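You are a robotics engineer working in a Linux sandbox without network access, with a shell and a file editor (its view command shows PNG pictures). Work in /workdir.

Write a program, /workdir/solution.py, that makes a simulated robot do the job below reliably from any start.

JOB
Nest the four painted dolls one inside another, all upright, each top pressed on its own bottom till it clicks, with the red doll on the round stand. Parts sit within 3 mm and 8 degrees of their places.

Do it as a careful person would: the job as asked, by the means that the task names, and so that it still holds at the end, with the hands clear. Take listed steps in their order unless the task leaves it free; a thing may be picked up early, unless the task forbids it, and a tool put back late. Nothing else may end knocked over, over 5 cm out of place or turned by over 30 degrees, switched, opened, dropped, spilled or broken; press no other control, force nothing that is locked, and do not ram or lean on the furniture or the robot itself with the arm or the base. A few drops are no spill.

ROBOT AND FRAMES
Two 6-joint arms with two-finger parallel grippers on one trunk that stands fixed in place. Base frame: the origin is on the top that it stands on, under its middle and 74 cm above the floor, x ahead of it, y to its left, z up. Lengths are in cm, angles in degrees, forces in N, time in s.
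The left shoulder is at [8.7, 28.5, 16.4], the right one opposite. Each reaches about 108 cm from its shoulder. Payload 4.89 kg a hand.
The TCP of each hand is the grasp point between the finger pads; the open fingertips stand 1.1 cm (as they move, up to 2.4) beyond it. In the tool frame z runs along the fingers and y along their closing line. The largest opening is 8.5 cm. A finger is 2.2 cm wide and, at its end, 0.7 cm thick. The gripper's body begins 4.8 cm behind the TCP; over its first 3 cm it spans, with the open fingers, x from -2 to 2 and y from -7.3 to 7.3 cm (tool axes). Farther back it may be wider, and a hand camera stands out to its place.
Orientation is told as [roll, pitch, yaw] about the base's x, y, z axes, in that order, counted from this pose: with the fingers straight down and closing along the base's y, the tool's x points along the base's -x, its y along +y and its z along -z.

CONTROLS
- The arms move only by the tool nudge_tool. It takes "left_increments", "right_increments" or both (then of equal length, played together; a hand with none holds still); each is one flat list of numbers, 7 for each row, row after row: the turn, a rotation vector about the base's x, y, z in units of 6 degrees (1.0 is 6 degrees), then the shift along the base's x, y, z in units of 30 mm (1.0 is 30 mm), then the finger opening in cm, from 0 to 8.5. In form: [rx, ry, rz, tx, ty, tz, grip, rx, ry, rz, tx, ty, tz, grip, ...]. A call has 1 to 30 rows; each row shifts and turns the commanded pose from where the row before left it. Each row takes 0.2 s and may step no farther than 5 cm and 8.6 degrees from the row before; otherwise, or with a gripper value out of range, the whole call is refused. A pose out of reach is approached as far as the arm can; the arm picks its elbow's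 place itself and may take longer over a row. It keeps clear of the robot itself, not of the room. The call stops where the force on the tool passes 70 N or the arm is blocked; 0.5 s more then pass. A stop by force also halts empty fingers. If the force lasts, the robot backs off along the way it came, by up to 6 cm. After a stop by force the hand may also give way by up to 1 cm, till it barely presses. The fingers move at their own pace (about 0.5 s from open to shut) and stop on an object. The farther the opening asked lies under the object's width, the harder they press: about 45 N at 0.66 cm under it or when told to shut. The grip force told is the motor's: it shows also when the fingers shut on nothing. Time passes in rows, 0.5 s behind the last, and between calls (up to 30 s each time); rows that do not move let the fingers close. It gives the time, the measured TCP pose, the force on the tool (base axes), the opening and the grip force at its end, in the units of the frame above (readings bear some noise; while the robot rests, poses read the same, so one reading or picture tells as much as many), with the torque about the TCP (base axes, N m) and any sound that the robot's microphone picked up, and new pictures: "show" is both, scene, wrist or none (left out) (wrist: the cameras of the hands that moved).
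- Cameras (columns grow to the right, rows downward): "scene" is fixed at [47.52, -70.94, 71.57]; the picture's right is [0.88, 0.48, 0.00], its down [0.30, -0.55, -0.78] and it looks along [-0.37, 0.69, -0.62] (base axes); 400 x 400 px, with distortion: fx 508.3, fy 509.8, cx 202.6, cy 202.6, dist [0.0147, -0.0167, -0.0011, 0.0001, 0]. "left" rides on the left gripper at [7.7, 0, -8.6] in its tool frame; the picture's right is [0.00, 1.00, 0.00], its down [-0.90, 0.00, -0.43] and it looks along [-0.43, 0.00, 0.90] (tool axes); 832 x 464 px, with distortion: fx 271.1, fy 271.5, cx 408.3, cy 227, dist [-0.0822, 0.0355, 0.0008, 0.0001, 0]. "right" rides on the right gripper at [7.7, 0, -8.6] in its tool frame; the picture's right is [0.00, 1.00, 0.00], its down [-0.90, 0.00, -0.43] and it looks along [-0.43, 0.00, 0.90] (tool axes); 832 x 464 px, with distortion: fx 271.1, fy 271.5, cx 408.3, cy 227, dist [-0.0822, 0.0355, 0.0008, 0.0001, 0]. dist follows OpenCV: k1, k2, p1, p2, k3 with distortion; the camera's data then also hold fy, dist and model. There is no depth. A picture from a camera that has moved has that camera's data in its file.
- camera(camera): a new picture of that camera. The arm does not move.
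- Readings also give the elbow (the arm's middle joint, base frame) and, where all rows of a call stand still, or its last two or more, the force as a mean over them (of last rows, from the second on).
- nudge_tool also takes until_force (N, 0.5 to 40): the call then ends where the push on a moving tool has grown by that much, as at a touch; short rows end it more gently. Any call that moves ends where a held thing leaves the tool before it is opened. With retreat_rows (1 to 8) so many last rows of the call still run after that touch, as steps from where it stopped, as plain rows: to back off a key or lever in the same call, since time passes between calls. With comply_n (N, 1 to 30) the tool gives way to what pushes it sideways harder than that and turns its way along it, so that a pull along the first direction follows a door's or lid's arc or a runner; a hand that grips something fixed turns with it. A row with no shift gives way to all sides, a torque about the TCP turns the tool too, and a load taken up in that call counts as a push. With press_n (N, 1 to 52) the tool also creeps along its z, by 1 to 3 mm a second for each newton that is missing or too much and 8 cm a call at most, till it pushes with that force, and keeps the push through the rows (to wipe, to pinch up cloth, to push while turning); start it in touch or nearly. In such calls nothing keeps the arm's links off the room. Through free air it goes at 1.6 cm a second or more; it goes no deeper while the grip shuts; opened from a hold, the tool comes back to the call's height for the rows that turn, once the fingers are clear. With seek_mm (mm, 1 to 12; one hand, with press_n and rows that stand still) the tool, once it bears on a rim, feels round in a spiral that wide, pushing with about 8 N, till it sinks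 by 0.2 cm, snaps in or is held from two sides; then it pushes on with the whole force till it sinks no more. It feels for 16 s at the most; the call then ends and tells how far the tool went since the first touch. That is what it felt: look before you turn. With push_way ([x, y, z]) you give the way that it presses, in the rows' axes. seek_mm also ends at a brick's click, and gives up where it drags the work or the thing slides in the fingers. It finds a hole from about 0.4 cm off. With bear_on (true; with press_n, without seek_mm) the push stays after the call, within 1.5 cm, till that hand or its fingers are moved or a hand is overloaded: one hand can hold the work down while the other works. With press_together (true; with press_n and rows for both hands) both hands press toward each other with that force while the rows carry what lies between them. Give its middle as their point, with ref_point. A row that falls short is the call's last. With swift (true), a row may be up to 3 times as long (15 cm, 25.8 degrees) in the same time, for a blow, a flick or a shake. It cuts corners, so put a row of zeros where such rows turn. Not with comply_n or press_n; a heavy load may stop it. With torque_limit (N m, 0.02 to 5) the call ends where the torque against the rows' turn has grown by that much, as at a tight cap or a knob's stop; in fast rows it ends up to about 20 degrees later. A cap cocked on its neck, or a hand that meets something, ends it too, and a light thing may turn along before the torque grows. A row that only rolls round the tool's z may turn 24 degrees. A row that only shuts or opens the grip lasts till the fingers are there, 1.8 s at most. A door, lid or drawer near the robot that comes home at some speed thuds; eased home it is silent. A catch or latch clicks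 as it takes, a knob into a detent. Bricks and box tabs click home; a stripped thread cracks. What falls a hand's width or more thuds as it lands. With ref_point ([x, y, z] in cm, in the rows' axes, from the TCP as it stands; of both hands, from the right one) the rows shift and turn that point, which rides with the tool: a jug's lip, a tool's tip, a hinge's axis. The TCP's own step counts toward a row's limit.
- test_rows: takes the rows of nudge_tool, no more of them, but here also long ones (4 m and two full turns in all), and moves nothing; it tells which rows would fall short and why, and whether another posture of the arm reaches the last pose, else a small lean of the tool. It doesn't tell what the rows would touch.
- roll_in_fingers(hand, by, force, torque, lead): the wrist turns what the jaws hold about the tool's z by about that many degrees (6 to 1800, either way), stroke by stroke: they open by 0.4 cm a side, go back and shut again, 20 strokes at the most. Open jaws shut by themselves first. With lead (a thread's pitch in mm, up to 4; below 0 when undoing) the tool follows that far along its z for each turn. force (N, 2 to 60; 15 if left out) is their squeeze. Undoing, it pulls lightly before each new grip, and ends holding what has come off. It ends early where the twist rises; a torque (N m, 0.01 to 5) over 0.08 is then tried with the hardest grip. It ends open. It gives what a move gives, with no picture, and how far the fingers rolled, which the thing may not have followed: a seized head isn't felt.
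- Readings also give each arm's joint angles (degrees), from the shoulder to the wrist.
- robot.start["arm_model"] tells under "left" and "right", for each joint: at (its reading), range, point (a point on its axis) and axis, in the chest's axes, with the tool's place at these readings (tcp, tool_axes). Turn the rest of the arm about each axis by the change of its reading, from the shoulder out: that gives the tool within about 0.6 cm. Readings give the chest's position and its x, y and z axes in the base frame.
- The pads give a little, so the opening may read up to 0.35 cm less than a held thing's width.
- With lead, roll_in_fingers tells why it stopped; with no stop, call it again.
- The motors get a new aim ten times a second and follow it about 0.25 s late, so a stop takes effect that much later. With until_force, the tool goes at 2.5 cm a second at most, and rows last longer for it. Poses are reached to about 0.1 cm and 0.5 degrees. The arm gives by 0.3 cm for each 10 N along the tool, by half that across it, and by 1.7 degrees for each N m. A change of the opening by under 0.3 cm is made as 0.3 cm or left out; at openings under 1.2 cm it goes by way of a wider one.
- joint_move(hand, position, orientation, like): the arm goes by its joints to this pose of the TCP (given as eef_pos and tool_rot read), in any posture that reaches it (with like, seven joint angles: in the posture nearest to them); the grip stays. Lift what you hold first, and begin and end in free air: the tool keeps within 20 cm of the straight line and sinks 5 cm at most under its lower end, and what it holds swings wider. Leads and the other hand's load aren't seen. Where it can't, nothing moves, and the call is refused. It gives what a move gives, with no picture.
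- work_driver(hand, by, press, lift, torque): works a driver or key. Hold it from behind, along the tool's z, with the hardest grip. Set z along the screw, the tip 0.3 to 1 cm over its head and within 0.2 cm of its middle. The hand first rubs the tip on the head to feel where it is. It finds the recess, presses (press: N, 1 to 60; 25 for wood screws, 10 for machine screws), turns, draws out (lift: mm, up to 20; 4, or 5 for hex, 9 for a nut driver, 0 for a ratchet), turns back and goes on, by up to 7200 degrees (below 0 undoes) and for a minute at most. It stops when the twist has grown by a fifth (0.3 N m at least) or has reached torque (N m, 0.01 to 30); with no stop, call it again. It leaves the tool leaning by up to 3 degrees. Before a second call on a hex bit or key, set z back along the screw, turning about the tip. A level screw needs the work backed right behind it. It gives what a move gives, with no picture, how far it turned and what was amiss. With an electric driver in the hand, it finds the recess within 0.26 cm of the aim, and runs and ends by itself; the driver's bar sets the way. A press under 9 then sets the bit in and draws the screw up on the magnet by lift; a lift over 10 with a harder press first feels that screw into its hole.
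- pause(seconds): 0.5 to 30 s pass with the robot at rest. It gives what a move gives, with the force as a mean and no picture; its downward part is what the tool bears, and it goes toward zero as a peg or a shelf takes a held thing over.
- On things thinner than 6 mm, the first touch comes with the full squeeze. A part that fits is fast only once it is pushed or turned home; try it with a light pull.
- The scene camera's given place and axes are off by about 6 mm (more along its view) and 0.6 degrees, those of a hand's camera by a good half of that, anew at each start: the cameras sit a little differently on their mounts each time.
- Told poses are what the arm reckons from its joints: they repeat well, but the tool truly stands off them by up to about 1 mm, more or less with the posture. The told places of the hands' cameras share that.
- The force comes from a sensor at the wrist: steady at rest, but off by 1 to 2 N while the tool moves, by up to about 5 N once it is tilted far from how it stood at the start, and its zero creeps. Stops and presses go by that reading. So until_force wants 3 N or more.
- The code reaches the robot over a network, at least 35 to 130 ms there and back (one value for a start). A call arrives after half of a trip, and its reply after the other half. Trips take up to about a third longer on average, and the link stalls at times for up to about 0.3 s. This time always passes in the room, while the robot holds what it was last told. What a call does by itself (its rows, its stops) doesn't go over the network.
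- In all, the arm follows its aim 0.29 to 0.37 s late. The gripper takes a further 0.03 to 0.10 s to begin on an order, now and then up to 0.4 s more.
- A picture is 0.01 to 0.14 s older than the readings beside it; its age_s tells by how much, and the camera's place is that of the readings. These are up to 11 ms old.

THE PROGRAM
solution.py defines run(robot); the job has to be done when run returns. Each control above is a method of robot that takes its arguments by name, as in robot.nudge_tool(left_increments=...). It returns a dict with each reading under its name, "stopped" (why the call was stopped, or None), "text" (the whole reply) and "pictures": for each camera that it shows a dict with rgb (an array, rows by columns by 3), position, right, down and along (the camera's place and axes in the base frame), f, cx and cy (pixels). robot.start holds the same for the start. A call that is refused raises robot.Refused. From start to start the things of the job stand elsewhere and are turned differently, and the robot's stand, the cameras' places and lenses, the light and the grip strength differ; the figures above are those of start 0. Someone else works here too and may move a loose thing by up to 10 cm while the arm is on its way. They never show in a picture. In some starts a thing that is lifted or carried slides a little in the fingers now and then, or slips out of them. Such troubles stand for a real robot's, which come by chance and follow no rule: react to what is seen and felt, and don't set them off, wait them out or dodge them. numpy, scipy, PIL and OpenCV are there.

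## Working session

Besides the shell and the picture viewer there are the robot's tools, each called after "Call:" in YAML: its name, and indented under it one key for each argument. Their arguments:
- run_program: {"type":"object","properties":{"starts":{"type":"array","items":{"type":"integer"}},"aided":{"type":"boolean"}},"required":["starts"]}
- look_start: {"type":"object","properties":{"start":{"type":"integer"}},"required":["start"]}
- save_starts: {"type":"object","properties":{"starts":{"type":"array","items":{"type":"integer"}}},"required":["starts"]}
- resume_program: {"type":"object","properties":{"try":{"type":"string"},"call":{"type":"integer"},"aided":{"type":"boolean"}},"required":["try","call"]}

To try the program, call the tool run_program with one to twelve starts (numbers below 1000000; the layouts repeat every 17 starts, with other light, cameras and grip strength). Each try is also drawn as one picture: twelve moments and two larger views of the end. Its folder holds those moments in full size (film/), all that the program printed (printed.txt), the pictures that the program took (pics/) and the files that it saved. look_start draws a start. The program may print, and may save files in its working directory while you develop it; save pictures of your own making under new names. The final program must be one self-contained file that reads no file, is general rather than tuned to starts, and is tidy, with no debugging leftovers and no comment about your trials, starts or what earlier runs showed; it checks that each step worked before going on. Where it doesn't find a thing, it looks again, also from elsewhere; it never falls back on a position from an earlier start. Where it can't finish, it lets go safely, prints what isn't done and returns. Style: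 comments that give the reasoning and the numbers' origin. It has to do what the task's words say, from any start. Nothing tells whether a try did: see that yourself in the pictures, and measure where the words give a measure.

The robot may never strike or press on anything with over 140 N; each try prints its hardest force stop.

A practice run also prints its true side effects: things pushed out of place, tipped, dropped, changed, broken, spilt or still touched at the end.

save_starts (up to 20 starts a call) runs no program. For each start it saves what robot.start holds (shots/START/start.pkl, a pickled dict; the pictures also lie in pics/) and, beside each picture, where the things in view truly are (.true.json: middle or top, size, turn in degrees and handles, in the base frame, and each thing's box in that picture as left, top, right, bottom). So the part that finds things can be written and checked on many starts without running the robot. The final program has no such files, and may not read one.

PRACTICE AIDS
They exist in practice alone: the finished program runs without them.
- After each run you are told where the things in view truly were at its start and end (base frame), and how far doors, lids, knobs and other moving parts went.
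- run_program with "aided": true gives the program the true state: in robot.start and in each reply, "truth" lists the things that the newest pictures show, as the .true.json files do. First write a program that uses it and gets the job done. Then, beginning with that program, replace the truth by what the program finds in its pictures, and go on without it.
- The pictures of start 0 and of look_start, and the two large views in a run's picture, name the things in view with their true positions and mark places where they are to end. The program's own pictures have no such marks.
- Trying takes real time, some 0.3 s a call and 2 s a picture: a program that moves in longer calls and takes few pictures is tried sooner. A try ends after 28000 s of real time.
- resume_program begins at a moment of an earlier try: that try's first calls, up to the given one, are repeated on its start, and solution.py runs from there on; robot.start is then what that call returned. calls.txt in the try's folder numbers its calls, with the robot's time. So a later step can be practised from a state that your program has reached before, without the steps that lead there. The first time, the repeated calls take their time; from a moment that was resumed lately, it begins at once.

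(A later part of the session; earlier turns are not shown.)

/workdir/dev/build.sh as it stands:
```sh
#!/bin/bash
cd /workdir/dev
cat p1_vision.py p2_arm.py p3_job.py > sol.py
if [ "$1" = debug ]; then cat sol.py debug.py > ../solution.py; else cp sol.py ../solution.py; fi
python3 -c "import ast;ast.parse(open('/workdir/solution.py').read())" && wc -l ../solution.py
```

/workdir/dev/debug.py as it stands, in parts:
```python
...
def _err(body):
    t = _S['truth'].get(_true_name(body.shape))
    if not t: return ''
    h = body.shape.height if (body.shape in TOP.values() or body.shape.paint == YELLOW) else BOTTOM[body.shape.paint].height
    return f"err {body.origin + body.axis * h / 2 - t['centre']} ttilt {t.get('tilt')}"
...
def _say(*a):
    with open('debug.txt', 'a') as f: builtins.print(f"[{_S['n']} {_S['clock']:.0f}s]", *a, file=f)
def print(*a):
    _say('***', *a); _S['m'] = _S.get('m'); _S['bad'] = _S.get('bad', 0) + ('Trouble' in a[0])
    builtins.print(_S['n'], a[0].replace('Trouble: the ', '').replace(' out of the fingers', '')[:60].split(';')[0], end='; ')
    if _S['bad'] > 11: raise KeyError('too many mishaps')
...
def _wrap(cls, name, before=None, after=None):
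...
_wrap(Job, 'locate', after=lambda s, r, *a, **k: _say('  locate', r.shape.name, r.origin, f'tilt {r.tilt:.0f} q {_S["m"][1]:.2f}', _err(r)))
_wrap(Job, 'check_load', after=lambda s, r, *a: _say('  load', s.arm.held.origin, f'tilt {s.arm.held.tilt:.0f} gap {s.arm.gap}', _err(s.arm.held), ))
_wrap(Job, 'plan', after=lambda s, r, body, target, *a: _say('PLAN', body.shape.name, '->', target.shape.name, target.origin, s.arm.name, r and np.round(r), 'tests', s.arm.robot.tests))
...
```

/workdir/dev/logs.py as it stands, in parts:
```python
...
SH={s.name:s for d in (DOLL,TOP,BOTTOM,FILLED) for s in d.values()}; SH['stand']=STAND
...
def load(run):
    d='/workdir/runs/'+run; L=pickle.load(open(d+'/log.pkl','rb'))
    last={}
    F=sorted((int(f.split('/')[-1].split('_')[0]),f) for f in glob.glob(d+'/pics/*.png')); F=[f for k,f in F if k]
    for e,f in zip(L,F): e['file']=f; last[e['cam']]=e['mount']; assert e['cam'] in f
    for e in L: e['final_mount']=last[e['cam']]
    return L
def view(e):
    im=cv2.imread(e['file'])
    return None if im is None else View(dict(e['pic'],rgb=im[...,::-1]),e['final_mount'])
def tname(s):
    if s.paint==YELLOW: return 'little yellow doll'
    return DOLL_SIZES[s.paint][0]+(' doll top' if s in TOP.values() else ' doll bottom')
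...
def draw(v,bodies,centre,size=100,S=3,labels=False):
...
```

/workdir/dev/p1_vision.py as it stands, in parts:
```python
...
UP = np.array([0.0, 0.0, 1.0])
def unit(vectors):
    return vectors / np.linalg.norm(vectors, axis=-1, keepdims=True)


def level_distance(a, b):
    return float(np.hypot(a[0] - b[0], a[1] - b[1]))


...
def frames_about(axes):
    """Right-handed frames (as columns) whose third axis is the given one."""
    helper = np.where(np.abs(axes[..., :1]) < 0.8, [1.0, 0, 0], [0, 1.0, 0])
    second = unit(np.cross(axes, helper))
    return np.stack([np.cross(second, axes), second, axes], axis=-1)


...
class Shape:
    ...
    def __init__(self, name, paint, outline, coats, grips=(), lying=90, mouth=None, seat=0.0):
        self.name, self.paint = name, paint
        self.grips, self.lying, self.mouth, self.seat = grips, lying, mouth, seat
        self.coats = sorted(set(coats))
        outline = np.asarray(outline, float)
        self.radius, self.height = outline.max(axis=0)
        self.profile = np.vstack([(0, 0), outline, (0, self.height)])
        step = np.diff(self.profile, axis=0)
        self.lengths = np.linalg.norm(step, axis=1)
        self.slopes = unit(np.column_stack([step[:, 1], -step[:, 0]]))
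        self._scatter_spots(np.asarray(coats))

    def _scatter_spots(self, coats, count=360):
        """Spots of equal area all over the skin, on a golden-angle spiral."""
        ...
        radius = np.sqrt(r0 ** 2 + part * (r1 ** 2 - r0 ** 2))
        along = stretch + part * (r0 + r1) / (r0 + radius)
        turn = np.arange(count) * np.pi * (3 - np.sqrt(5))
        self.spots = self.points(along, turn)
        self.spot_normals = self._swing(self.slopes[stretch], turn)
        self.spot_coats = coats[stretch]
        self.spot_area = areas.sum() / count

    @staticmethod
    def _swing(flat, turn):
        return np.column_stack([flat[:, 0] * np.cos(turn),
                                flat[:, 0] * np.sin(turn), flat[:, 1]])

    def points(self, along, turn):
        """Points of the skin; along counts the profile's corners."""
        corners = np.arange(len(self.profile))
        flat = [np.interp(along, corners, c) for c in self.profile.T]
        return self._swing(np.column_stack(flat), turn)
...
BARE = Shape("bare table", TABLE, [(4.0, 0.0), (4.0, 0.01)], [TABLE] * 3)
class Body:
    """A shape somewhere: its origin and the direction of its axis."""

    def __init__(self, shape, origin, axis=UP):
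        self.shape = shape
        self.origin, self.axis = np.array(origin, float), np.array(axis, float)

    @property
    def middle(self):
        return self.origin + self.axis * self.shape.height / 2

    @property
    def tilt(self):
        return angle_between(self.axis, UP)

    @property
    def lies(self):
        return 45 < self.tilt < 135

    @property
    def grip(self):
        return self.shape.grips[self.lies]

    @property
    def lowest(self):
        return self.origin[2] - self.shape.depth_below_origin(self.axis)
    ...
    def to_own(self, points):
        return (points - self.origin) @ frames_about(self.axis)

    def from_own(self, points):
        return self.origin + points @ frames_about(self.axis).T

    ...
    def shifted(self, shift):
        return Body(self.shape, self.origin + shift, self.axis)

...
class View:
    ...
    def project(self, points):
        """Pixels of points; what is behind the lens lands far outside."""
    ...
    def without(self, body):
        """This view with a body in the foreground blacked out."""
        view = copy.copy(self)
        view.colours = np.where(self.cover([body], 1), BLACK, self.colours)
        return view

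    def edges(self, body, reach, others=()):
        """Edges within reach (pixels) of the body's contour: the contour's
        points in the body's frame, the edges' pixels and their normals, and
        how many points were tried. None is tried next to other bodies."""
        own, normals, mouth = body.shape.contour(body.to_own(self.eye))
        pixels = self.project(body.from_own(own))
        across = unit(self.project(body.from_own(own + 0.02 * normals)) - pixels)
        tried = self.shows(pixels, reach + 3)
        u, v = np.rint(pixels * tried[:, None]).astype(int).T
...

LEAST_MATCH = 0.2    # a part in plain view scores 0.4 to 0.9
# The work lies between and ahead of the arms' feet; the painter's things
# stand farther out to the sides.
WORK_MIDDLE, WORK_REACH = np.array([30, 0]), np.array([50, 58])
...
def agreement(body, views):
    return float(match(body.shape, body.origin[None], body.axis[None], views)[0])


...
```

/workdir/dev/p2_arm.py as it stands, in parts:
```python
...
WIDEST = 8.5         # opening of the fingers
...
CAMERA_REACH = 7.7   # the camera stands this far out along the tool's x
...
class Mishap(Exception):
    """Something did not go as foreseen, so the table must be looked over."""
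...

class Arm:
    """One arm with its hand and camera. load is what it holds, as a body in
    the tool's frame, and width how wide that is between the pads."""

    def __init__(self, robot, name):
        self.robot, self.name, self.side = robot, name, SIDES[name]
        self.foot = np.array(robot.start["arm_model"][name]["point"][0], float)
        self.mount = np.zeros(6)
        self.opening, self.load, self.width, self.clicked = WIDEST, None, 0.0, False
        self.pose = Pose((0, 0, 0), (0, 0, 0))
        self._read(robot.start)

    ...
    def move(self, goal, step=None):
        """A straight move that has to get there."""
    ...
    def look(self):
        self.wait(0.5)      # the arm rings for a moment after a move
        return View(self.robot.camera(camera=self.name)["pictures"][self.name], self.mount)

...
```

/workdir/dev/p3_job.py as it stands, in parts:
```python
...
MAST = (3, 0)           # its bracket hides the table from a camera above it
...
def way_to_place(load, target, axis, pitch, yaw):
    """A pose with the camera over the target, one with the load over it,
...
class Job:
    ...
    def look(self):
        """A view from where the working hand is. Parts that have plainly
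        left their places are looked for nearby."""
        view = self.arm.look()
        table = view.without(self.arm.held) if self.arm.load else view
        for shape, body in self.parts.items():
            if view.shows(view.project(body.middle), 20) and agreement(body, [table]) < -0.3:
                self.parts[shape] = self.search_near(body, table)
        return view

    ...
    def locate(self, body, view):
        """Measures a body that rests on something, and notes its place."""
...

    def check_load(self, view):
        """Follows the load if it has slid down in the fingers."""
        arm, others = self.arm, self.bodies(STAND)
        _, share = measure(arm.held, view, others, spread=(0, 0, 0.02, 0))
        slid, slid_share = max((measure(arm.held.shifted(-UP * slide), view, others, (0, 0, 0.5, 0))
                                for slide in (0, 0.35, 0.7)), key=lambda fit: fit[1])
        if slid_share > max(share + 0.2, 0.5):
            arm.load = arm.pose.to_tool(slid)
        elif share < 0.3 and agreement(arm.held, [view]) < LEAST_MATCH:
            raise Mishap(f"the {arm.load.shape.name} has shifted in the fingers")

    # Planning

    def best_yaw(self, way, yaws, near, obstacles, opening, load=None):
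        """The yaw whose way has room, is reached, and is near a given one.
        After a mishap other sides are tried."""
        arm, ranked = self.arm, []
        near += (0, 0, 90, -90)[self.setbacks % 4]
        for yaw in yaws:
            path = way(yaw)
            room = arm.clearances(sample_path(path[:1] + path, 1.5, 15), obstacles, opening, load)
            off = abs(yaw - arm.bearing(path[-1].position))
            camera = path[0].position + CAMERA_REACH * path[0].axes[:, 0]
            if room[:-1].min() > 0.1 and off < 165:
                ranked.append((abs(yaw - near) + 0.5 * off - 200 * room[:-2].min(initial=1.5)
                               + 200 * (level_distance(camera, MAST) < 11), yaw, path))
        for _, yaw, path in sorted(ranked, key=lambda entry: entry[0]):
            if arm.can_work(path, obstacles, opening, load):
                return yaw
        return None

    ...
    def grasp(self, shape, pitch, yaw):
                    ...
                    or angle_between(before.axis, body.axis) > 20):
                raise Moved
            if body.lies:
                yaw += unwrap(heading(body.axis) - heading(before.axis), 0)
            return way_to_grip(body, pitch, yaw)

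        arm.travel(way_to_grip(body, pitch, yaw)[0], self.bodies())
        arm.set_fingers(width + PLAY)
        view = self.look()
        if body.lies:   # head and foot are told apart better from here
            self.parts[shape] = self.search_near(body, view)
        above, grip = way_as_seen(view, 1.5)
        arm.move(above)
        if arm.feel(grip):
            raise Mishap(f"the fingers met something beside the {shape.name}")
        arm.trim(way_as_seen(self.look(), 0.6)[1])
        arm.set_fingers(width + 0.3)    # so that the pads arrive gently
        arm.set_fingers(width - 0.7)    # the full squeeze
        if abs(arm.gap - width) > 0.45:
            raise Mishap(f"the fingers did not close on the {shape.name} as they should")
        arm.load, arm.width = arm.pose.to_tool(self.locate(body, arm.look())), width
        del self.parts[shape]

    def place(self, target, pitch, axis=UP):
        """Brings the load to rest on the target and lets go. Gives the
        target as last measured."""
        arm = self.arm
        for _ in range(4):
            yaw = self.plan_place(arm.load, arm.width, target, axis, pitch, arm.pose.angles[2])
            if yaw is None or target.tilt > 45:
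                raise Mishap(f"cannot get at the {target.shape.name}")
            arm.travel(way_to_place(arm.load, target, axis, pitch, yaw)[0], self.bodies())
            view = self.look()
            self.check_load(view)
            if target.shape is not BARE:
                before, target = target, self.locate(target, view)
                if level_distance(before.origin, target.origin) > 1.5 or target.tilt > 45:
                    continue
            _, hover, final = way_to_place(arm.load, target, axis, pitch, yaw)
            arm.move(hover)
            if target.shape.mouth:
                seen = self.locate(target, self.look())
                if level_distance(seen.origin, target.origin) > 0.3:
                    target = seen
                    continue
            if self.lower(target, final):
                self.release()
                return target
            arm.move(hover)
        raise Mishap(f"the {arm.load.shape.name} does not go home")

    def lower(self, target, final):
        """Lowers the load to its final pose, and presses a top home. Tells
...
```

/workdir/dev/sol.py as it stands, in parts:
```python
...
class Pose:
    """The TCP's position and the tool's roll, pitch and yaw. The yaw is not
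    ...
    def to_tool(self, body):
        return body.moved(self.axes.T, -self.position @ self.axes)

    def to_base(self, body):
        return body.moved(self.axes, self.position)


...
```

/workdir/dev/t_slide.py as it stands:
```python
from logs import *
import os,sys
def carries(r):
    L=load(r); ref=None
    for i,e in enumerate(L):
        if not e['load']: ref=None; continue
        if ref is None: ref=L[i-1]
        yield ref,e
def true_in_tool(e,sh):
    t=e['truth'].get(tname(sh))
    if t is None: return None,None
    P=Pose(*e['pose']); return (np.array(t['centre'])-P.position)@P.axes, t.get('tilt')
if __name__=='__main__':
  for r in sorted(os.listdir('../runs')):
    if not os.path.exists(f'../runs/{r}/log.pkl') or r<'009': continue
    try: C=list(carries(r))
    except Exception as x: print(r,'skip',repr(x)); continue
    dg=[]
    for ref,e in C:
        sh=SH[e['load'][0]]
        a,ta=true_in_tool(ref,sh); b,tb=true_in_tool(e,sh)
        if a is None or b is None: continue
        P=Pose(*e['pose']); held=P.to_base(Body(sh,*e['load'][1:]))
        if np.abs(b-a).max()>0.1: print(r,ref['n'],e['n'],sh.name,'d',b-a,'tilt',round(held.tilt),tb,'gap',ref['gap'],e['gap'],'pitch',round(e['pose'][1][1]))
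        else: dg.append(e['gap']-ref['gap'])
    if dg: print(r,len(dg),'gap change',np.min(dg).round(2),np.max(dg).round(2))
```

```bash
cd /workdir/dev; cat > t_track.py <<'EOF'
from logs import *
from t_slide import carries,true_in_tool
import os,sys,copy
def dense(shape,count=4000):
    s=copy.copy(shape); s._scatter_spots(np.zeros(len(shape.lengths),int),count); return s.spots,s.spot_normals
def pattern(v,a=1.0,b=3.0):
    g=np.log(v.rgb+12); return cv2.GaussianBlur(g,(0,0),a)-cv2.GaussianBlur(g,(0,0),b)
def sample(p,px): return cv2.remap(p,px.astype(np.float32),None,cv2.INTER_LINEAR)
def track(v0,P0,v1,P1,load,gap,slides=np.arange(-0.6,1.6,0.05),face=0.15,stripe=0.38):
    sp,nr=dense(load.shape); pts=load.from_own(sp); nr=nr@frames_about(load.axis).T
    eye=(v0.eye-P0.position)@P0.axes
    keep=((nr*unit(eye-pts)).sum(1)>face)&(np.abs(pts[:,1])<stripe*gap)
    pts=pts[keep]
    a=sample(pattern(v0),v0.project(P0.position+pts@P0.axes.T)[None]).reshape(1,-1)
    moved=pts[None]+slides[:,None,None]*UP
    b=sample(pattern(v1),v1.project(P1.position+moved@P1.axes.T)).reshape(len(slides),-1)
    c=(unit(a)*unit(b)).sum(1)
    return slides,c,len(pts)
if __name__=='__main__':
  R=sys.argv[1:] or [r for r in sorted(os.listdir('../runs')) if r>='013' or r[:3]=='009']
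  allc={}
  for r in R:
    k=0
    for ref,e in carries(r):
        k+=1
        if k>30: break
        sh=SH[e['load'][0]]
        if k==1 or ref is not last: ld=Body(sh,*e['load'][1:]); 
        last=ref
        nt=[n for n in ref['notes'] if n[0]==sh.name]
        P0=Pose(*ref['pose']); P1=Pose(*e['pose']); ld=P0.to_tool(Body(sh,*nt[-1][1:3]))
        a,ta=true_in_tool(ref,sh); b,tb=true_in_tool(e,sh)
        v0,v1=view(ref),view(e)
        if v0 is None or v1 is None or a is None or b is None: continue
        s,c,n=track(v0,P0,v1,P1,ld,ref['gap']); i=c.argmax(); z=np.abs(s).argmin()
        allc.setdefault(sh.name,[]).append(c[i])
        if c[i]<0.7 or abs(s[i])>0.07 or np.abs(b-a).max()>0.2:
            print(r,ref['n'],e['n'],sh.name,'true',b-a,'tilt',round(P1.to_base(ld).tilt),tb,f'found {s[i]:.2f} ncc {c[i]:.2f} zero {c[z]:.2f} n {n}')
  for k,v in allc.items(): print(k,len(v),np.percentile(v,[0,10,50]))
EOF
time OMP_NUM_THREADS=1 python3 t_track.py
```

```text
009_start16 151 154 green top true [-0.09 -0.03 -0.04] tilt 0 0 found -0.10 ncc 0.96 zero 0.85 n 1002
013_start10 229 241 red bottom true [-0.02 -0.03  0.  ] tilt 0 0 found 0.10 ncc 0.89 zero 0.77 n 1149
013_start10 300 322 green bottom true [-0.01  0.04  0.37] tilt 0 0 found 0.40 ncc 0.81 zero -0.14 n 1212
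013_start3 290 293 blue bottom true [0.06 0.   0.04] tilt 0 0 found 0.10 ncc 0.95 zero 0.80 n 1172
013_start4 163 168 red top true [ 0.02 -0.02 -0.06] tilt 0 0 found 0.10 ncc 0.97 zero 0.87 n 958
013_start4 163 174 red top true [-0.06 -0.04 -0.07] tilt 0 0 found 0.10 ncc 0.96 zero 0.83 n 958
013_start4 163 177 red top true [-0.06 -0.04  0.03] tilt 0 0 found 0.10 ncc 0.96 zero 0.83 n 958
013_start4 235 247 red bottom true [-0.05 -0.03 -0.02] tilt 0 0 found 0.10 ncc 0.93 zero 0.69 n 1173
013_start4 235 250 red bottom true [-0.05 -0.03 -0.02] tilt 0 0 found 0.10 ncc 0.93 zero 0.69 n 1173
013_start4 316 327 green bottom true [-0.22 -0.05 -4.84] tilt 0 7 found 0.95 ncc 0.18 zero -0.03 n 1264
013_start4 316 330 green bottom true [-0.19  0.04 -4.83] tilt 0 7 found 1.00 ncc 0.18 zero -0.04 n 1264
013_start4 316 337 green bottom true [-0.14 -0.03 -4.75] tilt 0 7 found 1.05 ncc 0.19 zero -0.04 n 1264
013_start6 124 127 blue top true [ 0.01 -0.01  0.03] tilt 0 0 found 0.10 ncc 0.96 zero 0.82 n 983
013_start6 237 259 yellow doll true [-0.04  0.06  0.08] tilt 0 0 found 0.15 ncc 0.74 zero 0.53 n 879
013_start6 361 381 green bottom true [ 0.02 -0.04 -0.45] tilt 0 0 found -0.35 ncc 0.91 zero -0.13 n 1173
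014_start1 147 159 green top true [-0.09  0.01 -0.02] tilt 0 0 found -0.10 ncc 0.85 zero 0.76 n 1015
014_start3 158 170 green top true [ 0.1  -0.01 -0.02] tilt 0 0 found 0.10 ncc 0.78 zero 0.66 n 1001
014_start3 201 211 green doll true [-0.04 -0.03 -0.08] tilt 0 0 found 0.10 ncc 0.91 zero 0.81 n 866
015_start0 294 302 green bottom true [ 0.09  0.05 -0.06] tilt 0 0 found -0.10 ncc 0.86 zero 0.78 n 858
015_start13 226 234 blue top true [ 0.05 -0.01  0.04] tilt 1 1 found 0.10 ncc 0.88 zero 0.71 n 997
015_start13 226 237 blue top true [ 0.06 -0.06  0.07] tilt 0 0 found 0.10 ncc 0.94 zero 0.84 n 997
015_start13 296 307 red top true [0.09 0.02 0.23] tilt 0 0 found 0.30 ncc 0.69 zero 0.05 n 963
015_start4 302 310 yellow doll true [ 0.11 -0.08  0.06] tilt 93 94 found 0.05 ncc 0.69 zero 0.66 n 1276
015_start4 500 508 blue top true [0.07 0.05 0.32] tilt 0 0 found 0.35 ncc 0.69 zero -0.18 n 967
015_start4 500 511 blue top true [0.07 0.07 0.31] tilt 0 0 found 0.35 ncc 0.64 zero -0.21 n 967
015_start4 572 580 red top true [-0.01 -0.04 -0.05] tilt 0 0 found 0.10 ncc 0.94 zero 0.86 n 959
015_start6 116 128 yellow doll true [0.03 0.01 0.03] tilt 0 1 found 0.00 ncc 0.60 zero 0.60 n 862
015_start6 676 684 red top true [1.44 0.01 1.16] tilt 0 18 found 0.75 ncc 0.14 zero -0.13 n 956
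015_start6 676 687 red top true [1.54 0.   1.1 ] tilt 0 9 found 1.45 ncc 0.12 zero 0.06 n 956
015_start6 739 748 red top true [0.   0.01 0.67] tilt 0 0 found 0.75 ncc 0.54 zero -0.21 n 962
015_start6 739 751 red top true [-0.   -0.02  0.69] tilt 0 0 found 0.70 ncc 0.76 zero -0.18 n 962
015_start6 739 763 red top true [ 0.04 -0.04  0.79] tilt 0 17 found -0.35 ncc 0.09 zero -0.08 n 962
015_start6 739 769 red top true [ 0.03 -0.04  0.69] tilt 0 17 found -0.40 ncc 0.11 zero -0.06 n 962
015_start6 739 772 red top true [0.11 0.04 0.78] tilt 0 17 found -0.30 ncc 0.11 zero -0.05 n 962
015_start6 824 832 red top true [-0.    0.02  0.53] tilt 0 0 found 0.50 ncc 0.92 zero -0.27 n 947
015_start6 824 835 red top true [0.09 0.02 0.47] tilt 0 0 found 0.55 ncc 0.93 zero -0.29 n 947
015_start6 824 847 red top true [0.06 0.01 0.48] tilt 0 1 found 0.50 ncc 0.89 zero -0.28 n 947
015_start6 824 850 red top true [-0.02 -0.01  0.48] tilt 0 1 found 0.50 ncc 0.91 zero -0.29 n 947
015_start6 875 883 red doll true [-0.    0.02  0.01] tilt 0 0 found 0.10 ncc 0.91 zero 0.78 n 755
015_start7 364 371 green top true [-0.03 -0.01  0.38] tilt 0 2 found 0.45 ncc 0.89 zero -0.17 n 1035
015_start7 479 489 blue top true [-0.05  0.1   0.49] tilt 0 0 found 0.40 ncc 0.83 zero -0.25 n 984
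015_start7 591 599 red doll true [-0.02  0.02  0.12] tilt 0 0 found 0.15 ncc 0.82 zero 0.60 n 780
yellow doll 39 [0.6  0.8  0.91]
green top 40 [0.74 0.82 0.92]
green doll 22 [0.81 0.85 0.92]
blue top 30 [0.64 0.87 0.95]
red bottom 24 [0.85 0.89 0.94]
blue doll 22 [0.88 0.9  0.94]
red top 43 [0.09 0.22 0.93]
blue bottom 16 [0.93 0.94 0.95]
green bottom 18 [0.18 0.18 0.92]
red doll 9 [0.82 0.83 0.93]
real	0m22.914s
user	0m21.532s
sys	0m0.751s
```

```bash
cd /workdir/dev; python3 - <<'EOF'
import re
p=open('p1_vision.py').read()
old=p[p.index("        self._scatter_spots(np.asarray(coats))\n"):p.index("    @staticmethod\n    def _swing")]
new='''        self.areas = np.pi * self.lengths * (self.profile[:-1, 0] + self.profile[1:, 0])
        self.spots, self.spot_normals, stretches = self.scatter(360)
        self.spot_coats = np.asarray(coats)[stretches]
        self.spot_area = self.areas.sum() / len(self.spots)

    def scatter(self, count):
        """Spots of equal area all over the skin, on a golden-angle spiral,
        with their normals and the stretches of the outline they lie on."""
        radii, areas = self.profile[:, 0], self.areas
        share = (np.arange(count) + 0.5) / count * areas.sum()
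        stretch = np.searchsorted(np.cumsum(areas), share)
        part = 1 - (np.cumsum(areas)[stretch] - share) / areas[stretch]
        r0, r1 = radii[stretch], radii[stretch + 1]
        radius = np.sqrt(r0 ** 2 + part * (r1 ** 2 - r0 ** 2))
        along = stretch + part * (r0 + r1) / (r0 + radius)
        turn = np.arange(count) * np.pi * (3 - np.sqrt(5))
        return self.points(along, turn), self._swing(self.slopes[stretch], turn), stretch

'''
p=p.replace(old,new)
old='''    def edges(self, body, reach, others=()):'''
new='''    def pattern(self, pixels):
        """The fine detail at rows of pixels, each row as a unit vector. The
        shading changes only over many pixels, and is taken out."""
        light = np.log(self.rgb + 12)
        detail = cv2.GaussianBlur(light, (0, 0), 1) - cv2.GaussianBlur(light, (0, 0), 3)
        samples = cv2.remap(detail, pixels.astype(np.float32), None, cv2.INTER_LINEAR)
        return unit(samples.reshape(len(pixels), -1) + 1e-9)

    def edges(self, body, reach, others=()):'''
p=p.replace(old,new)
open('p1_vision.py','w').write(p)

p=open('p2_arm.py').read()
old='''class Arm:
'''
new='''class Hold:
    """How a part sat in the fingers when they closed. The camera rides with
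    it, so its painted pattern stays put in the picture unless it slides."""

    SLIDES = np.arange(-0.6, 1.5, 0.05)     # along the fingers

    def __init__(self, body, pose, view):
        self.load = pose.to_tool(body)
        spots, normals, _ = body.shape.scatter(4000)
        points = body.from_own(spots)
        facing = (normals * unit(body.to_own(view.eye) - spots)).sum(axis=1) > 0.15
        between_pads = np.abs((points - pose.position) @ pose.axes[:, 1]) < 0.38 * body.grip.width
        points = points[facing & between_pads]
        self.pattern = view.pattern(view.project(points)[None])[0]
        self.pixels = view.project(points + self.SLIDES[:, None, None] * pose.axes[:, 2])

    def load_in(self, view):
        """The load as it sits now; None if it has turned. The pattern
        correlates by 0.55 or more where it is, and by under 0.2 elsewhere."""
        likeness = view.pattern(self.pixels) @ self.pattern
        if likeness.max() < 0.35:
            return None
        return self.load.shifted(UP * self.SLIDES[likeness.argmax()])


class Arm:
'''
p=p.replace(old,new)
p=p.replace('''        self.opening, self.load, self.width, self.clicked = WIDEST, None, 0.0, False
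''','''        self.opening, self.clicked = WIDEST, False
        self.load, self.hold, self.width = None, None, 0.0
''')
old='''    @property
    def held(self):
        return self.pose.to_base(self.load)
'''
new='''    @property
    def held(self):
        return self.pose.to_base(self.load)

    def check_load(self, view):
        """Follows the load if it has slid along the fingers."""
        load = self.hold.load_in(view)
        if not load:
            raise Mishap(f"the {self.load.shape.name} has turned in the fingers")
        self.load = load
'''
p=p.replace(old,new)
open('p2_arm.py','w').write(p)

p=open('p3_job.py').read()
old=p[p.index("    def check_load(self, view):"):p.index("    # Planning")]
new='''    def has_left(self, body, view):
        """Whether the view shows a body off its place; hidden is not gone."""
        with suppress(Mishap):
            return level_distance(self.locate(body, view).origin, body.origin) > 0.3
        return agreement(body, [view.without(self.arm.held)]) < PLAINLY_GONE

'''
p=p.replace(old,new)
p=p.replace("agreement(body, [table]) < -0.3:","agreement(body, [table]) < PLAINLY_GONE:")
p=p.replace('''        arm.load, arm.width = arm.pose.to_tool(self.locate(body, arm.look())), width
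''','''        view = arm.look()
        arm.hold = Hold(self.locate(body, view), arm.pose, view)
        arm.load, arm.width = arm.hold.load, width
''')
old=p[p.index("            view = self.look()\n            self.check_load(view)"):p.index("            if self.lower(target, final):")]
new='''            view = self.look()
            if target.shape is not BARE:
                before, target = target, self.locate(target, view)
                if level_distance(before.origin, target.origin) > 1.5 or target.tilt > 45:
                    continue
            arm.move(way_to_place(arm.load, target, axis, pitch, yaw)[1])
            view = self.look()
            if target.shape.mouth and self.has_left(target, view):
                target = self.parts[target.shape]
                continue
            _, hover, final = way_to_place(arm.load, target, axis, pitch, yaw)
'''
p=p.replace(old,new)
old=p[p.index('        """A view from where the working hand is.'):p.index("        for shape, body in self.parts.items():\n            if view.shows")]
new='''        """A view from where the working hand is. Its load is checked, and
        parts that have plainly left their places are looked for nearby."""
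        view = table = self.arm.look()
        if self.arm.load:
            self.arm.check_load(view)
            table = view.without(self.arm.held)
'''
p=p.replace(old,new)
p=p.replace('''            camera = path[0].position + CAMERA_REACH * path[0].axes[:, 0]
''','''            hidden = any(level_distance(pose.position + CAMERA_REACH * pose.axes[:, 0], MAST) < 11
                         for pose in path)
''')
p=p.replace("+ 200 * (level_distance(camera, MAST) < 11), yaw, path))","+ 200 * hidden, yaw, path))")
open('p3_job.py','w').write(p)
p=open('p1_vision.py').read()
p=p.replace('''LEAST_MATCH = 0.2    # a part in plain view scores 0.4 to 0.9
''','''LEAST_MATCH = 0.2    # a part in plain view scores 0.4 to 0.9
PLAINLY_GONE = -0.3  # a hidden part scores about 0, its bare place down to -1
''')
open('p1_vision.py','w').write(p)
d=open('debug.py').read()
d=d.replace("_wrap(Job, 'check_load', after=lambda s, r, *a: _say('  load', s.arm.held.origin, f'tilt {s.arm.held.tilt:.0f} gap {s.arm.gap}', _err(s.arm.held), ))",
"_wrap(Arm, 'check_load', before=lambda s, v: _S.update(lk=(v.pattern(s.hold.pixels) @ s.hold.pattern).max()), after=lambda s, r, *a: _say('  load', s.held.origin, f'slide {s.load.origin[2] - s.hold.load.origin[2]:.2f} like {_S[\"lk\"]:.2f} tilt {s.held.tilt:.0f} gap {s.gap}', _err(s.held), ))")
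open('debug.py','w').write(d)
EOF
./build.sh debug; grep -E '\*\*\*|STEP|stock|yellow' ../runs/015_start4/debug.txt | cut -c1-330 | head -40
```

```text
1690 ../solution.py
[93 108s] stock 0 missing [] [('yellow doll', [16.7, 3.6, 2.0], 0, 0.85), ('blue top', [29.9, -1.5, 2.7], 0, 0.79), ('green top', [43.0, 2.0, 1.9], 0, 0.72), ('red top', [35.8, 26.6, 3.4], 0, 0.7), ('blue bottom', [32.8, 36.6, 2.2], 0, 0.6), ('red bottom', [13.5, -15.6, 2.7], 0, 0.57), ('green bottom', [23.6, 18.4, 1.6], 0, 0.53
[95 108s] PLAN yellow doll -> green bottom [23.6  18.41  0.  ] left [  0. -45.   0.] tests 27
[101 116s]   locate yellow doll [16.72  3.59  0.  ] tilt 0 q 0.96 err [ 0.02 -0.01  0.  ] ttilt 0
[105 122s]   locate yellow doll [16.68  3.63  0.  ] tilt 0 q 1.00 err [-0.02  0.03  0.  ] ttilt 0
[109 125s]   locate yellow doll [16.67  3.63  0.  ] tilt 0 q 0.81 err [-0.03  0.03  0.  ] ttilt 0
[114 130s] *** Trouble: the yellow doll slipped out of the fingers; looking the table over.
[114 130s] STEP free_hand []
[142 166s] stock 0 missing [] [('blue top', [29.9, -1.5, 2.7], 0, 0.79), ('green top', [43.0, 2.0, 1.9], 0, 0.71), ('red top', [35.7, 26.5, 3.4], 0, 0.68), ('blue bottom', [32.7, 36.5, 2.2], 0, 0.59), ('yellow doll', [17.6, 5.0, 1.0], 93, 0.59), ('red bottom', [13.5, -15.6, 2.7], 0, 0.58), ('green bottom', [23.6, 18.5, 1.6], 0, 
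[142 166s] STEP stand_up [('yellow doll', [17.6, 5.0, 1.0], 93, 34)]
[145 166s] PLAN yellow doll -> bare table [ 26. -12.   0.] right [ 53.  34. -40.] tests 38
[151 182s]   locate yellow doll [19.06  5.79  1.11] tilt 93 q 0.99 err [-0.06 -0.03  0.  ] ttilt 93
[151 182s] *** A part has moved; planning anew.
[151 182s] STEP stand_up [('yellow doll', [17.3, 4.8, 1.0], 93, -149)]
[159 191s] PLAN yellow doll -> bare table [ 26. -12.   0.] left None tests 44
[162 191s] PLAN yellow doll -> bare table [ 26. -12.   0.] left [   0. -149.    0.] tests 47
[174 213s]   locate yellow doll [18.    5.18  0.  ] tilt 0 q 0.53 err [0.6  0.38 1.  ] ttilt 93
[174 213s] *** A part has moved; planning anew.
[176 213s] PLAN yellow doll -> green bottom [23.57 18.49  0.  ] left [   0. -142.    0.] tests 51
[183 219s]   locate yellow doll [17.98  5.2   0.  ] tilt 0 q 0.48 err [0.58 0.4  1.  ] ttilt 93
[187 224s] *** Trouble: the yellow doll is not where it was; looking the table over.
[187 224s] STEP free_hand []
[216 262s] stock 0 missing [] [('blue top', [29.8, -1.4, 2.7], 0, 0.79), ('green top', [43.0, 1.9, 1.9], 0, 0.71), ('red top', [35.7, 26.6, 3.4], 0, 0.71), ('yellow doll', [17.6, 4.9, 1.0], 93, 0.63), ('blue bottom', [32.6, 36.5, 2.2], 0, 0.6), ('red bottom', [13.6, -15.5, 2.7], 0, 0.58), ('green bottom', [23.6, 18.4, 1.6], 0, 0
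[216 262s] STEP stand_up [('yellow doll', [17.6, 4.9, 1.0], 93, 33)]
[218 262s] PLAN yellow doll -> bare table [ 26. -12.   0.] right [ 53.  33. -40.] tests 59
[224 278s]   locate yellow doll [19.06  5.8   1.11] tilt 93 q 0.97 err [-0.05 -0.03  0.  ] ttilt 93
[224 278s] *** A part has moved; planning anew.
[224 278s] STEP stand_up [('yellow doll', [17.3, 4.8, 1.0], 93, -149)]
[232 286s] PLAN yellow doll -> bare table [ 26. -12.   0.] left None tests 65
[235 286s] PLAN yellow doll -> bare table [ 26. -12.   0.] left [   0. -149.    0.] tests 68
[247 308s]   locate yellow doll [18.02  5.2   0.  ] tilt 0 q 0.62 err [0.62 0.4  1.  ] ttilt 93
[247 308s] *** A part has moved; planning anew.
[249 308s] PLAN yellow doll -> green bottom [23.63 18.36  0.  ] left [  0. -62.   0.] tests 72
[256 317s]   locate yellow doll [17.22  5.65  0.  ] tilt 0 q 0.50 err [-0.18  0.85  1.  ] ttilt 93
[260 322s]   locate yellow doll [16.71  4.59  1.11] tilt 93 q 0.64 err [1.11 0.66 0.  ] ttilt 93
[260 322s] *** A part has moved; planning anew.
[260 322s] STEP stand_up [('yellow doll', [18.5, 5.5, 1.0], 93, 26)]
[265 322s] PLAN yellow doll -> bare table [ 26. -12.   0.] left [ 53.  26. -40.] tests 78
[272 331s]   locate yellow doll [19.08  5.8   1.11] tilt 93 q 0.99 err [-0.03 -0.04  0.  ] ttilt 93
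[272 331s] *** A part has moved; planning anew.
[272 331s] STEP stand_up [('yellow doll', [17.4, 4.8, 1.0], 93, -149)]
```

```bash
cd /workdir/dev; sed -n 1,40p ../runs/015_start7/debug.txt | cut -c1-260
```

```text
[34 33s] calibrated left [ 0.12 -0.15 -0.32] [ 0.08 -0.16  0.06] [24.51 -0.02  0.  ]
[73 83s] calibrated right [-0.18 -0.3   0.15] [ 0.45 -0.07 -0.48] [24.47  0.04  0.  ]
[98 112s] stock 0 missing [] [('green top', [8.1, -28.9, 1.9], 0, 0.88), ('blue top', [24.9, 22.5, 2.7], 0, 0.88), ('yellow doll', [31.6, 6.3, 2.0], 0, 0.76), ('red top', [42.1, -23.1, 3.4], 0, 0.66), ('blue bottom', [19.2, 10.5, 2.2], 0, 0.64), ('green bottom
[100 112s] PLAN yellow doll -> green bottom [15.68 -6.39  0.  ] left [ 0. -7.  0.] tests 28
[106 120s]   locate yellow doll [31.65  6.4   0.  ] tilt 0 q 0.92 err [-0.05  0.    0.  ] ttilt 0
[110 125s]   locate yellow doll [31.69  6.43  0.  ] tilt 0 q 0.98 err [-0.01  0.03  0.  ] ttilt 0
[117 132s]   locate yellow doll [31.65  6.43  0.  ] tilt 0 q 0.84 err [-0.05  0.03  0.  ] ttilt 1
[125 139s]   load [23.17 -8.1   4.8 ] tilt 0 gap 1.48 err [-0.05 -0.01  0.  ] ttilt 1
[125 139s]   locate green bottom [15.76 -6.43  0.  ] tilt 0 q 1.00 err [ 0.06 -0.03  0.04] ttilt 0
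[128 142s]   locate green bottom [15.68 -6.45  0.  ] tilt 0 q 0.69 err [-0.02 -0.05  0.04] ttilt 0
[135 151s]   push 1.2
[135 151s]   lower True off [0.07 0.05 0.22] clicked False gap 1.48
[139 155s]   locate green bottom with a doll in it [15.67 -6.42  0.  ] tilt 0 q 0.77 err [-0.03 -0.02  0.04] ttilt 0
[179 170s] PLAN green top -> green bottom with a doll in it [15.67 -6.42  0.  ] right None tests 65
[179 170s] STEP stage ['green top']
[224 170s] PLAN green top -> bare table [ 26. -20.   0.] right [45. 61. 45.] tests 110
[230 188s]   locate green top [  8.18 -28.94   0.  ] tilt 0 q 0.98 err [-0.12 -0.04  0.01] ttilt 0
[234 194s]   locate green top [  8.17 -28.97   0.  ] tilt 0 q 0.48 err [-0.13 -0.07  0.01] ttilt 0
[239 199s] *** Trouble: the green top is not where it was; looking the table over.
[239 199s] STEP free_hand []
[269 236s] stock 1 missing [] [('green top', [8.0, -29.1, 1.9], 0, 0.88), ('blue top', [24.9, 22.5, 2.7], 0, 0.87), ('red top', [42.0, -23.1, 3.4], 0, 0.67), ('blue bottom', [19.2, 10.6, 2.2], 0, 0.62), ('red bottom', [34.4, 25.8, 2.7], 0, 0.53), ('green botto
[305 252s] PLAN green top -> green bottom with a doll in it [15.74 -6.36  0.  ] right None tests 149
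[305 252s] STEP stage ['green top']
[350 252s] PLAN green top -> bare table [ 26. -20.   0.] right [45. 61. 45.] tests 194
[356 270s]   locate green top [  8.08 -29.16   0.  ] tilt 0 q 0.99 err [-0.12 -0.06  0.01] ttilt 0
[360 275s]   locate green top [  8.08 -29.16   0.  ] tilt 0 q 0.57 err [-0.12 -0.06  0.01] ttilt 0
[364 280s]   locate green top [  7.82 -29.16   0.  ] tilt 0 q 0.47 err [-0.28  0.04  0.01] ttilt 0
[371 286s]   load [ 25.99 -19.9    1.49] tilt 0 gap 2.2 err [-0.12  0.29  0.3 ] ttilt 2
[377 293s]   push 0.3
[377 293s]   lower True off [-0.04 -0.02  0.22] clicked False gap 2.2
[381 296s]   locate green top [ 25.9  -20.52   0.  ] tilt 0 q 0.89 err [-0.1  -0.12  0.01] ttilt 0
[383 296s] PLAN green top -> green bottom with a doll in it [15.74 -6.36  0.  ] right [ 0. 50.  0.] tests 199
[389 302s]   locate green top [ 25.97 -20.45   0.  ] tilt 0 q 0.96 err [-0.03 -0.05  0.01] ttilt 0
[393 307s]   locate green top [ 25.96 -20.5    0.  ] tilt 0 q 0.89 err [-0.04 -0.1   0.01] ttilt 0
[398 312s]   locate green top [ 25.95 -20.48   0.  ] tilt 0 q 0.75 err [-0.05 -0.08  0.01] ttilt 0
[406 320s]   load [21.34 -1.06  5.91] tilt 0 gap 2.41 err [-0.05 -0.06  0.02] ttilt 0
[406 320s]   locate green bottom with a doll in it [15.71 -6.37  0.  ] tilt 0 q 1.00 err [0.01 0.03 0.04] ttilt 0
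[409 323s]   locate green bottom with a doll in it [15.66 -6.48  0.  ] tilt 0 q 0.65 err [-0.04 -0.08  0.04] ttilt 0
[415 330s]   heard snap stopped stopped in row 6 (right hand): the force on the tool changed by as much as was asked; the commanded pose now l [15.76, -6.38, 6.76] [-0.2, 0.2, -0.4]
[415 330s]   push -0.1
```

```bash
cd /workdir/dev; cat > t_v2.py <<'EOF'
from logs import *
import sys
ims=[]
for r,ns,name in (('015_start7',(230,234,239,364),'green top'),('015_start4',(174,183,256,260),'yellow doll')):
    L=load(r); row=[];row2=[]
    for n in ns:
        e=[e for e in L if e['n']==n][0]; v=view(e); sh=SH[name]
        t=e['truth'][tname(sh)]
        nt=[Body(sh,*x[1:3]) for x in e['notes'] if x[0]==name]
        row.append(draw(v,nt[-1:],t['centre'],130,2))
        print(r,n,[(x[1],round(x[3],2)) for x in e['notes']],t)
    ims.append(np.hstack(row))
cv2.imwrite('/workdir/dev/v.png',np.vstack(ims))
EOF
python3 t_v2.py
```

```text
015_start7 230 [(array([  8.18, -28.94,   0.  ]), np.float64(0.98))] {'name': 'green doll top', 'centre': [8.3, -28.9, 1.9], 'size': [3.3, 3.3, 3.8], 'yaw': -49.0, 'tilt': 0, 'foot_top_z': [0.0, 3.8]}
015_start7 234 [(array([  8.17, -28.97,   0.  ]), np.float64(0.48))] {'name': 'green doll top', 'centre': [8.3, -28.9, 1.9], 'size': [3.3, 3.3, 3.8], 'yaw': -49.0, 'tilt': 0, 'foot_top_z': [0.0, 3.8]}
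015_start7 239 [(array([  8.16, -29.19,   0.  ]), np.float64(0.38)), (array([  8.17, -29.19,   0.  ]), np.float64(0.4))] {'name': 'green doll top', 'centre': [8.2, -29.1, 1.9], 'size': [3.3, 3.3, 3.8], 'yaw': -53.0, 'tilt': 0, 'foot_top_z': [0.0, 3.8]}
015_start7 364 [(array([  7.82, -29.16,   0.  ]), np.float64(0.47))] {'name': 'green doll top', 'centre': [8.1, -29.2, 1.9], 'size': [3.3, 3.3, 3.8], 'yaw': -49.0, 'tilt': 0, 'foot_top_z': [0.0, 3.8]}
015_start4 174 [(array([18.  ,  5.18,  0.  ]), np.float64(0.53))] {'name': 'little yellow doll', 'centre': [17.4, 4.8, 1.0], 'size': [2.1, 2.1, 4.0], 'yaw': 119.0, 'tilt': 93, 'foot_top_z': [-0.5, 2.6]}
015_start4 183 [(array([17.98,  5.2 ,  0.  ]), np.float64(0.48))] {'name': 'little yellow doll', 'centre': [17.4, 4.8, 1.0], 'size': [2.1, 2.1, 4.0], 'yaw': 119.0, 'tilt': 93, 'foot_top_z': [-0.5, 2.6]}
015_start4 256 [(array([17.22,  5.65,  0.  ]), np.float64(0.5))] {'name': 'little yellow doll', 'centre': [17.4, 4.8, 1.0], 'size': [2.1, 2.1, 4.0], 'yaw': 119.0, 'tilt': 93, 'foot_top_z': [-0.5, 2.6]}
015_start4 260 [(array([16.87,  5.81,  0.  ]), np.float64(0.29)), (array([16.71,  4.59,  1.11]), np.float64(0.64))] {'name': 'little yellow doll', 'centre': [17.4, 4.8, 1.0], 'size': [2.1, 2.1, 4.0], 'yaw': 119.0, 'tilt': 93, 'foot_top_z': [-0.5, 2.6]}
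```

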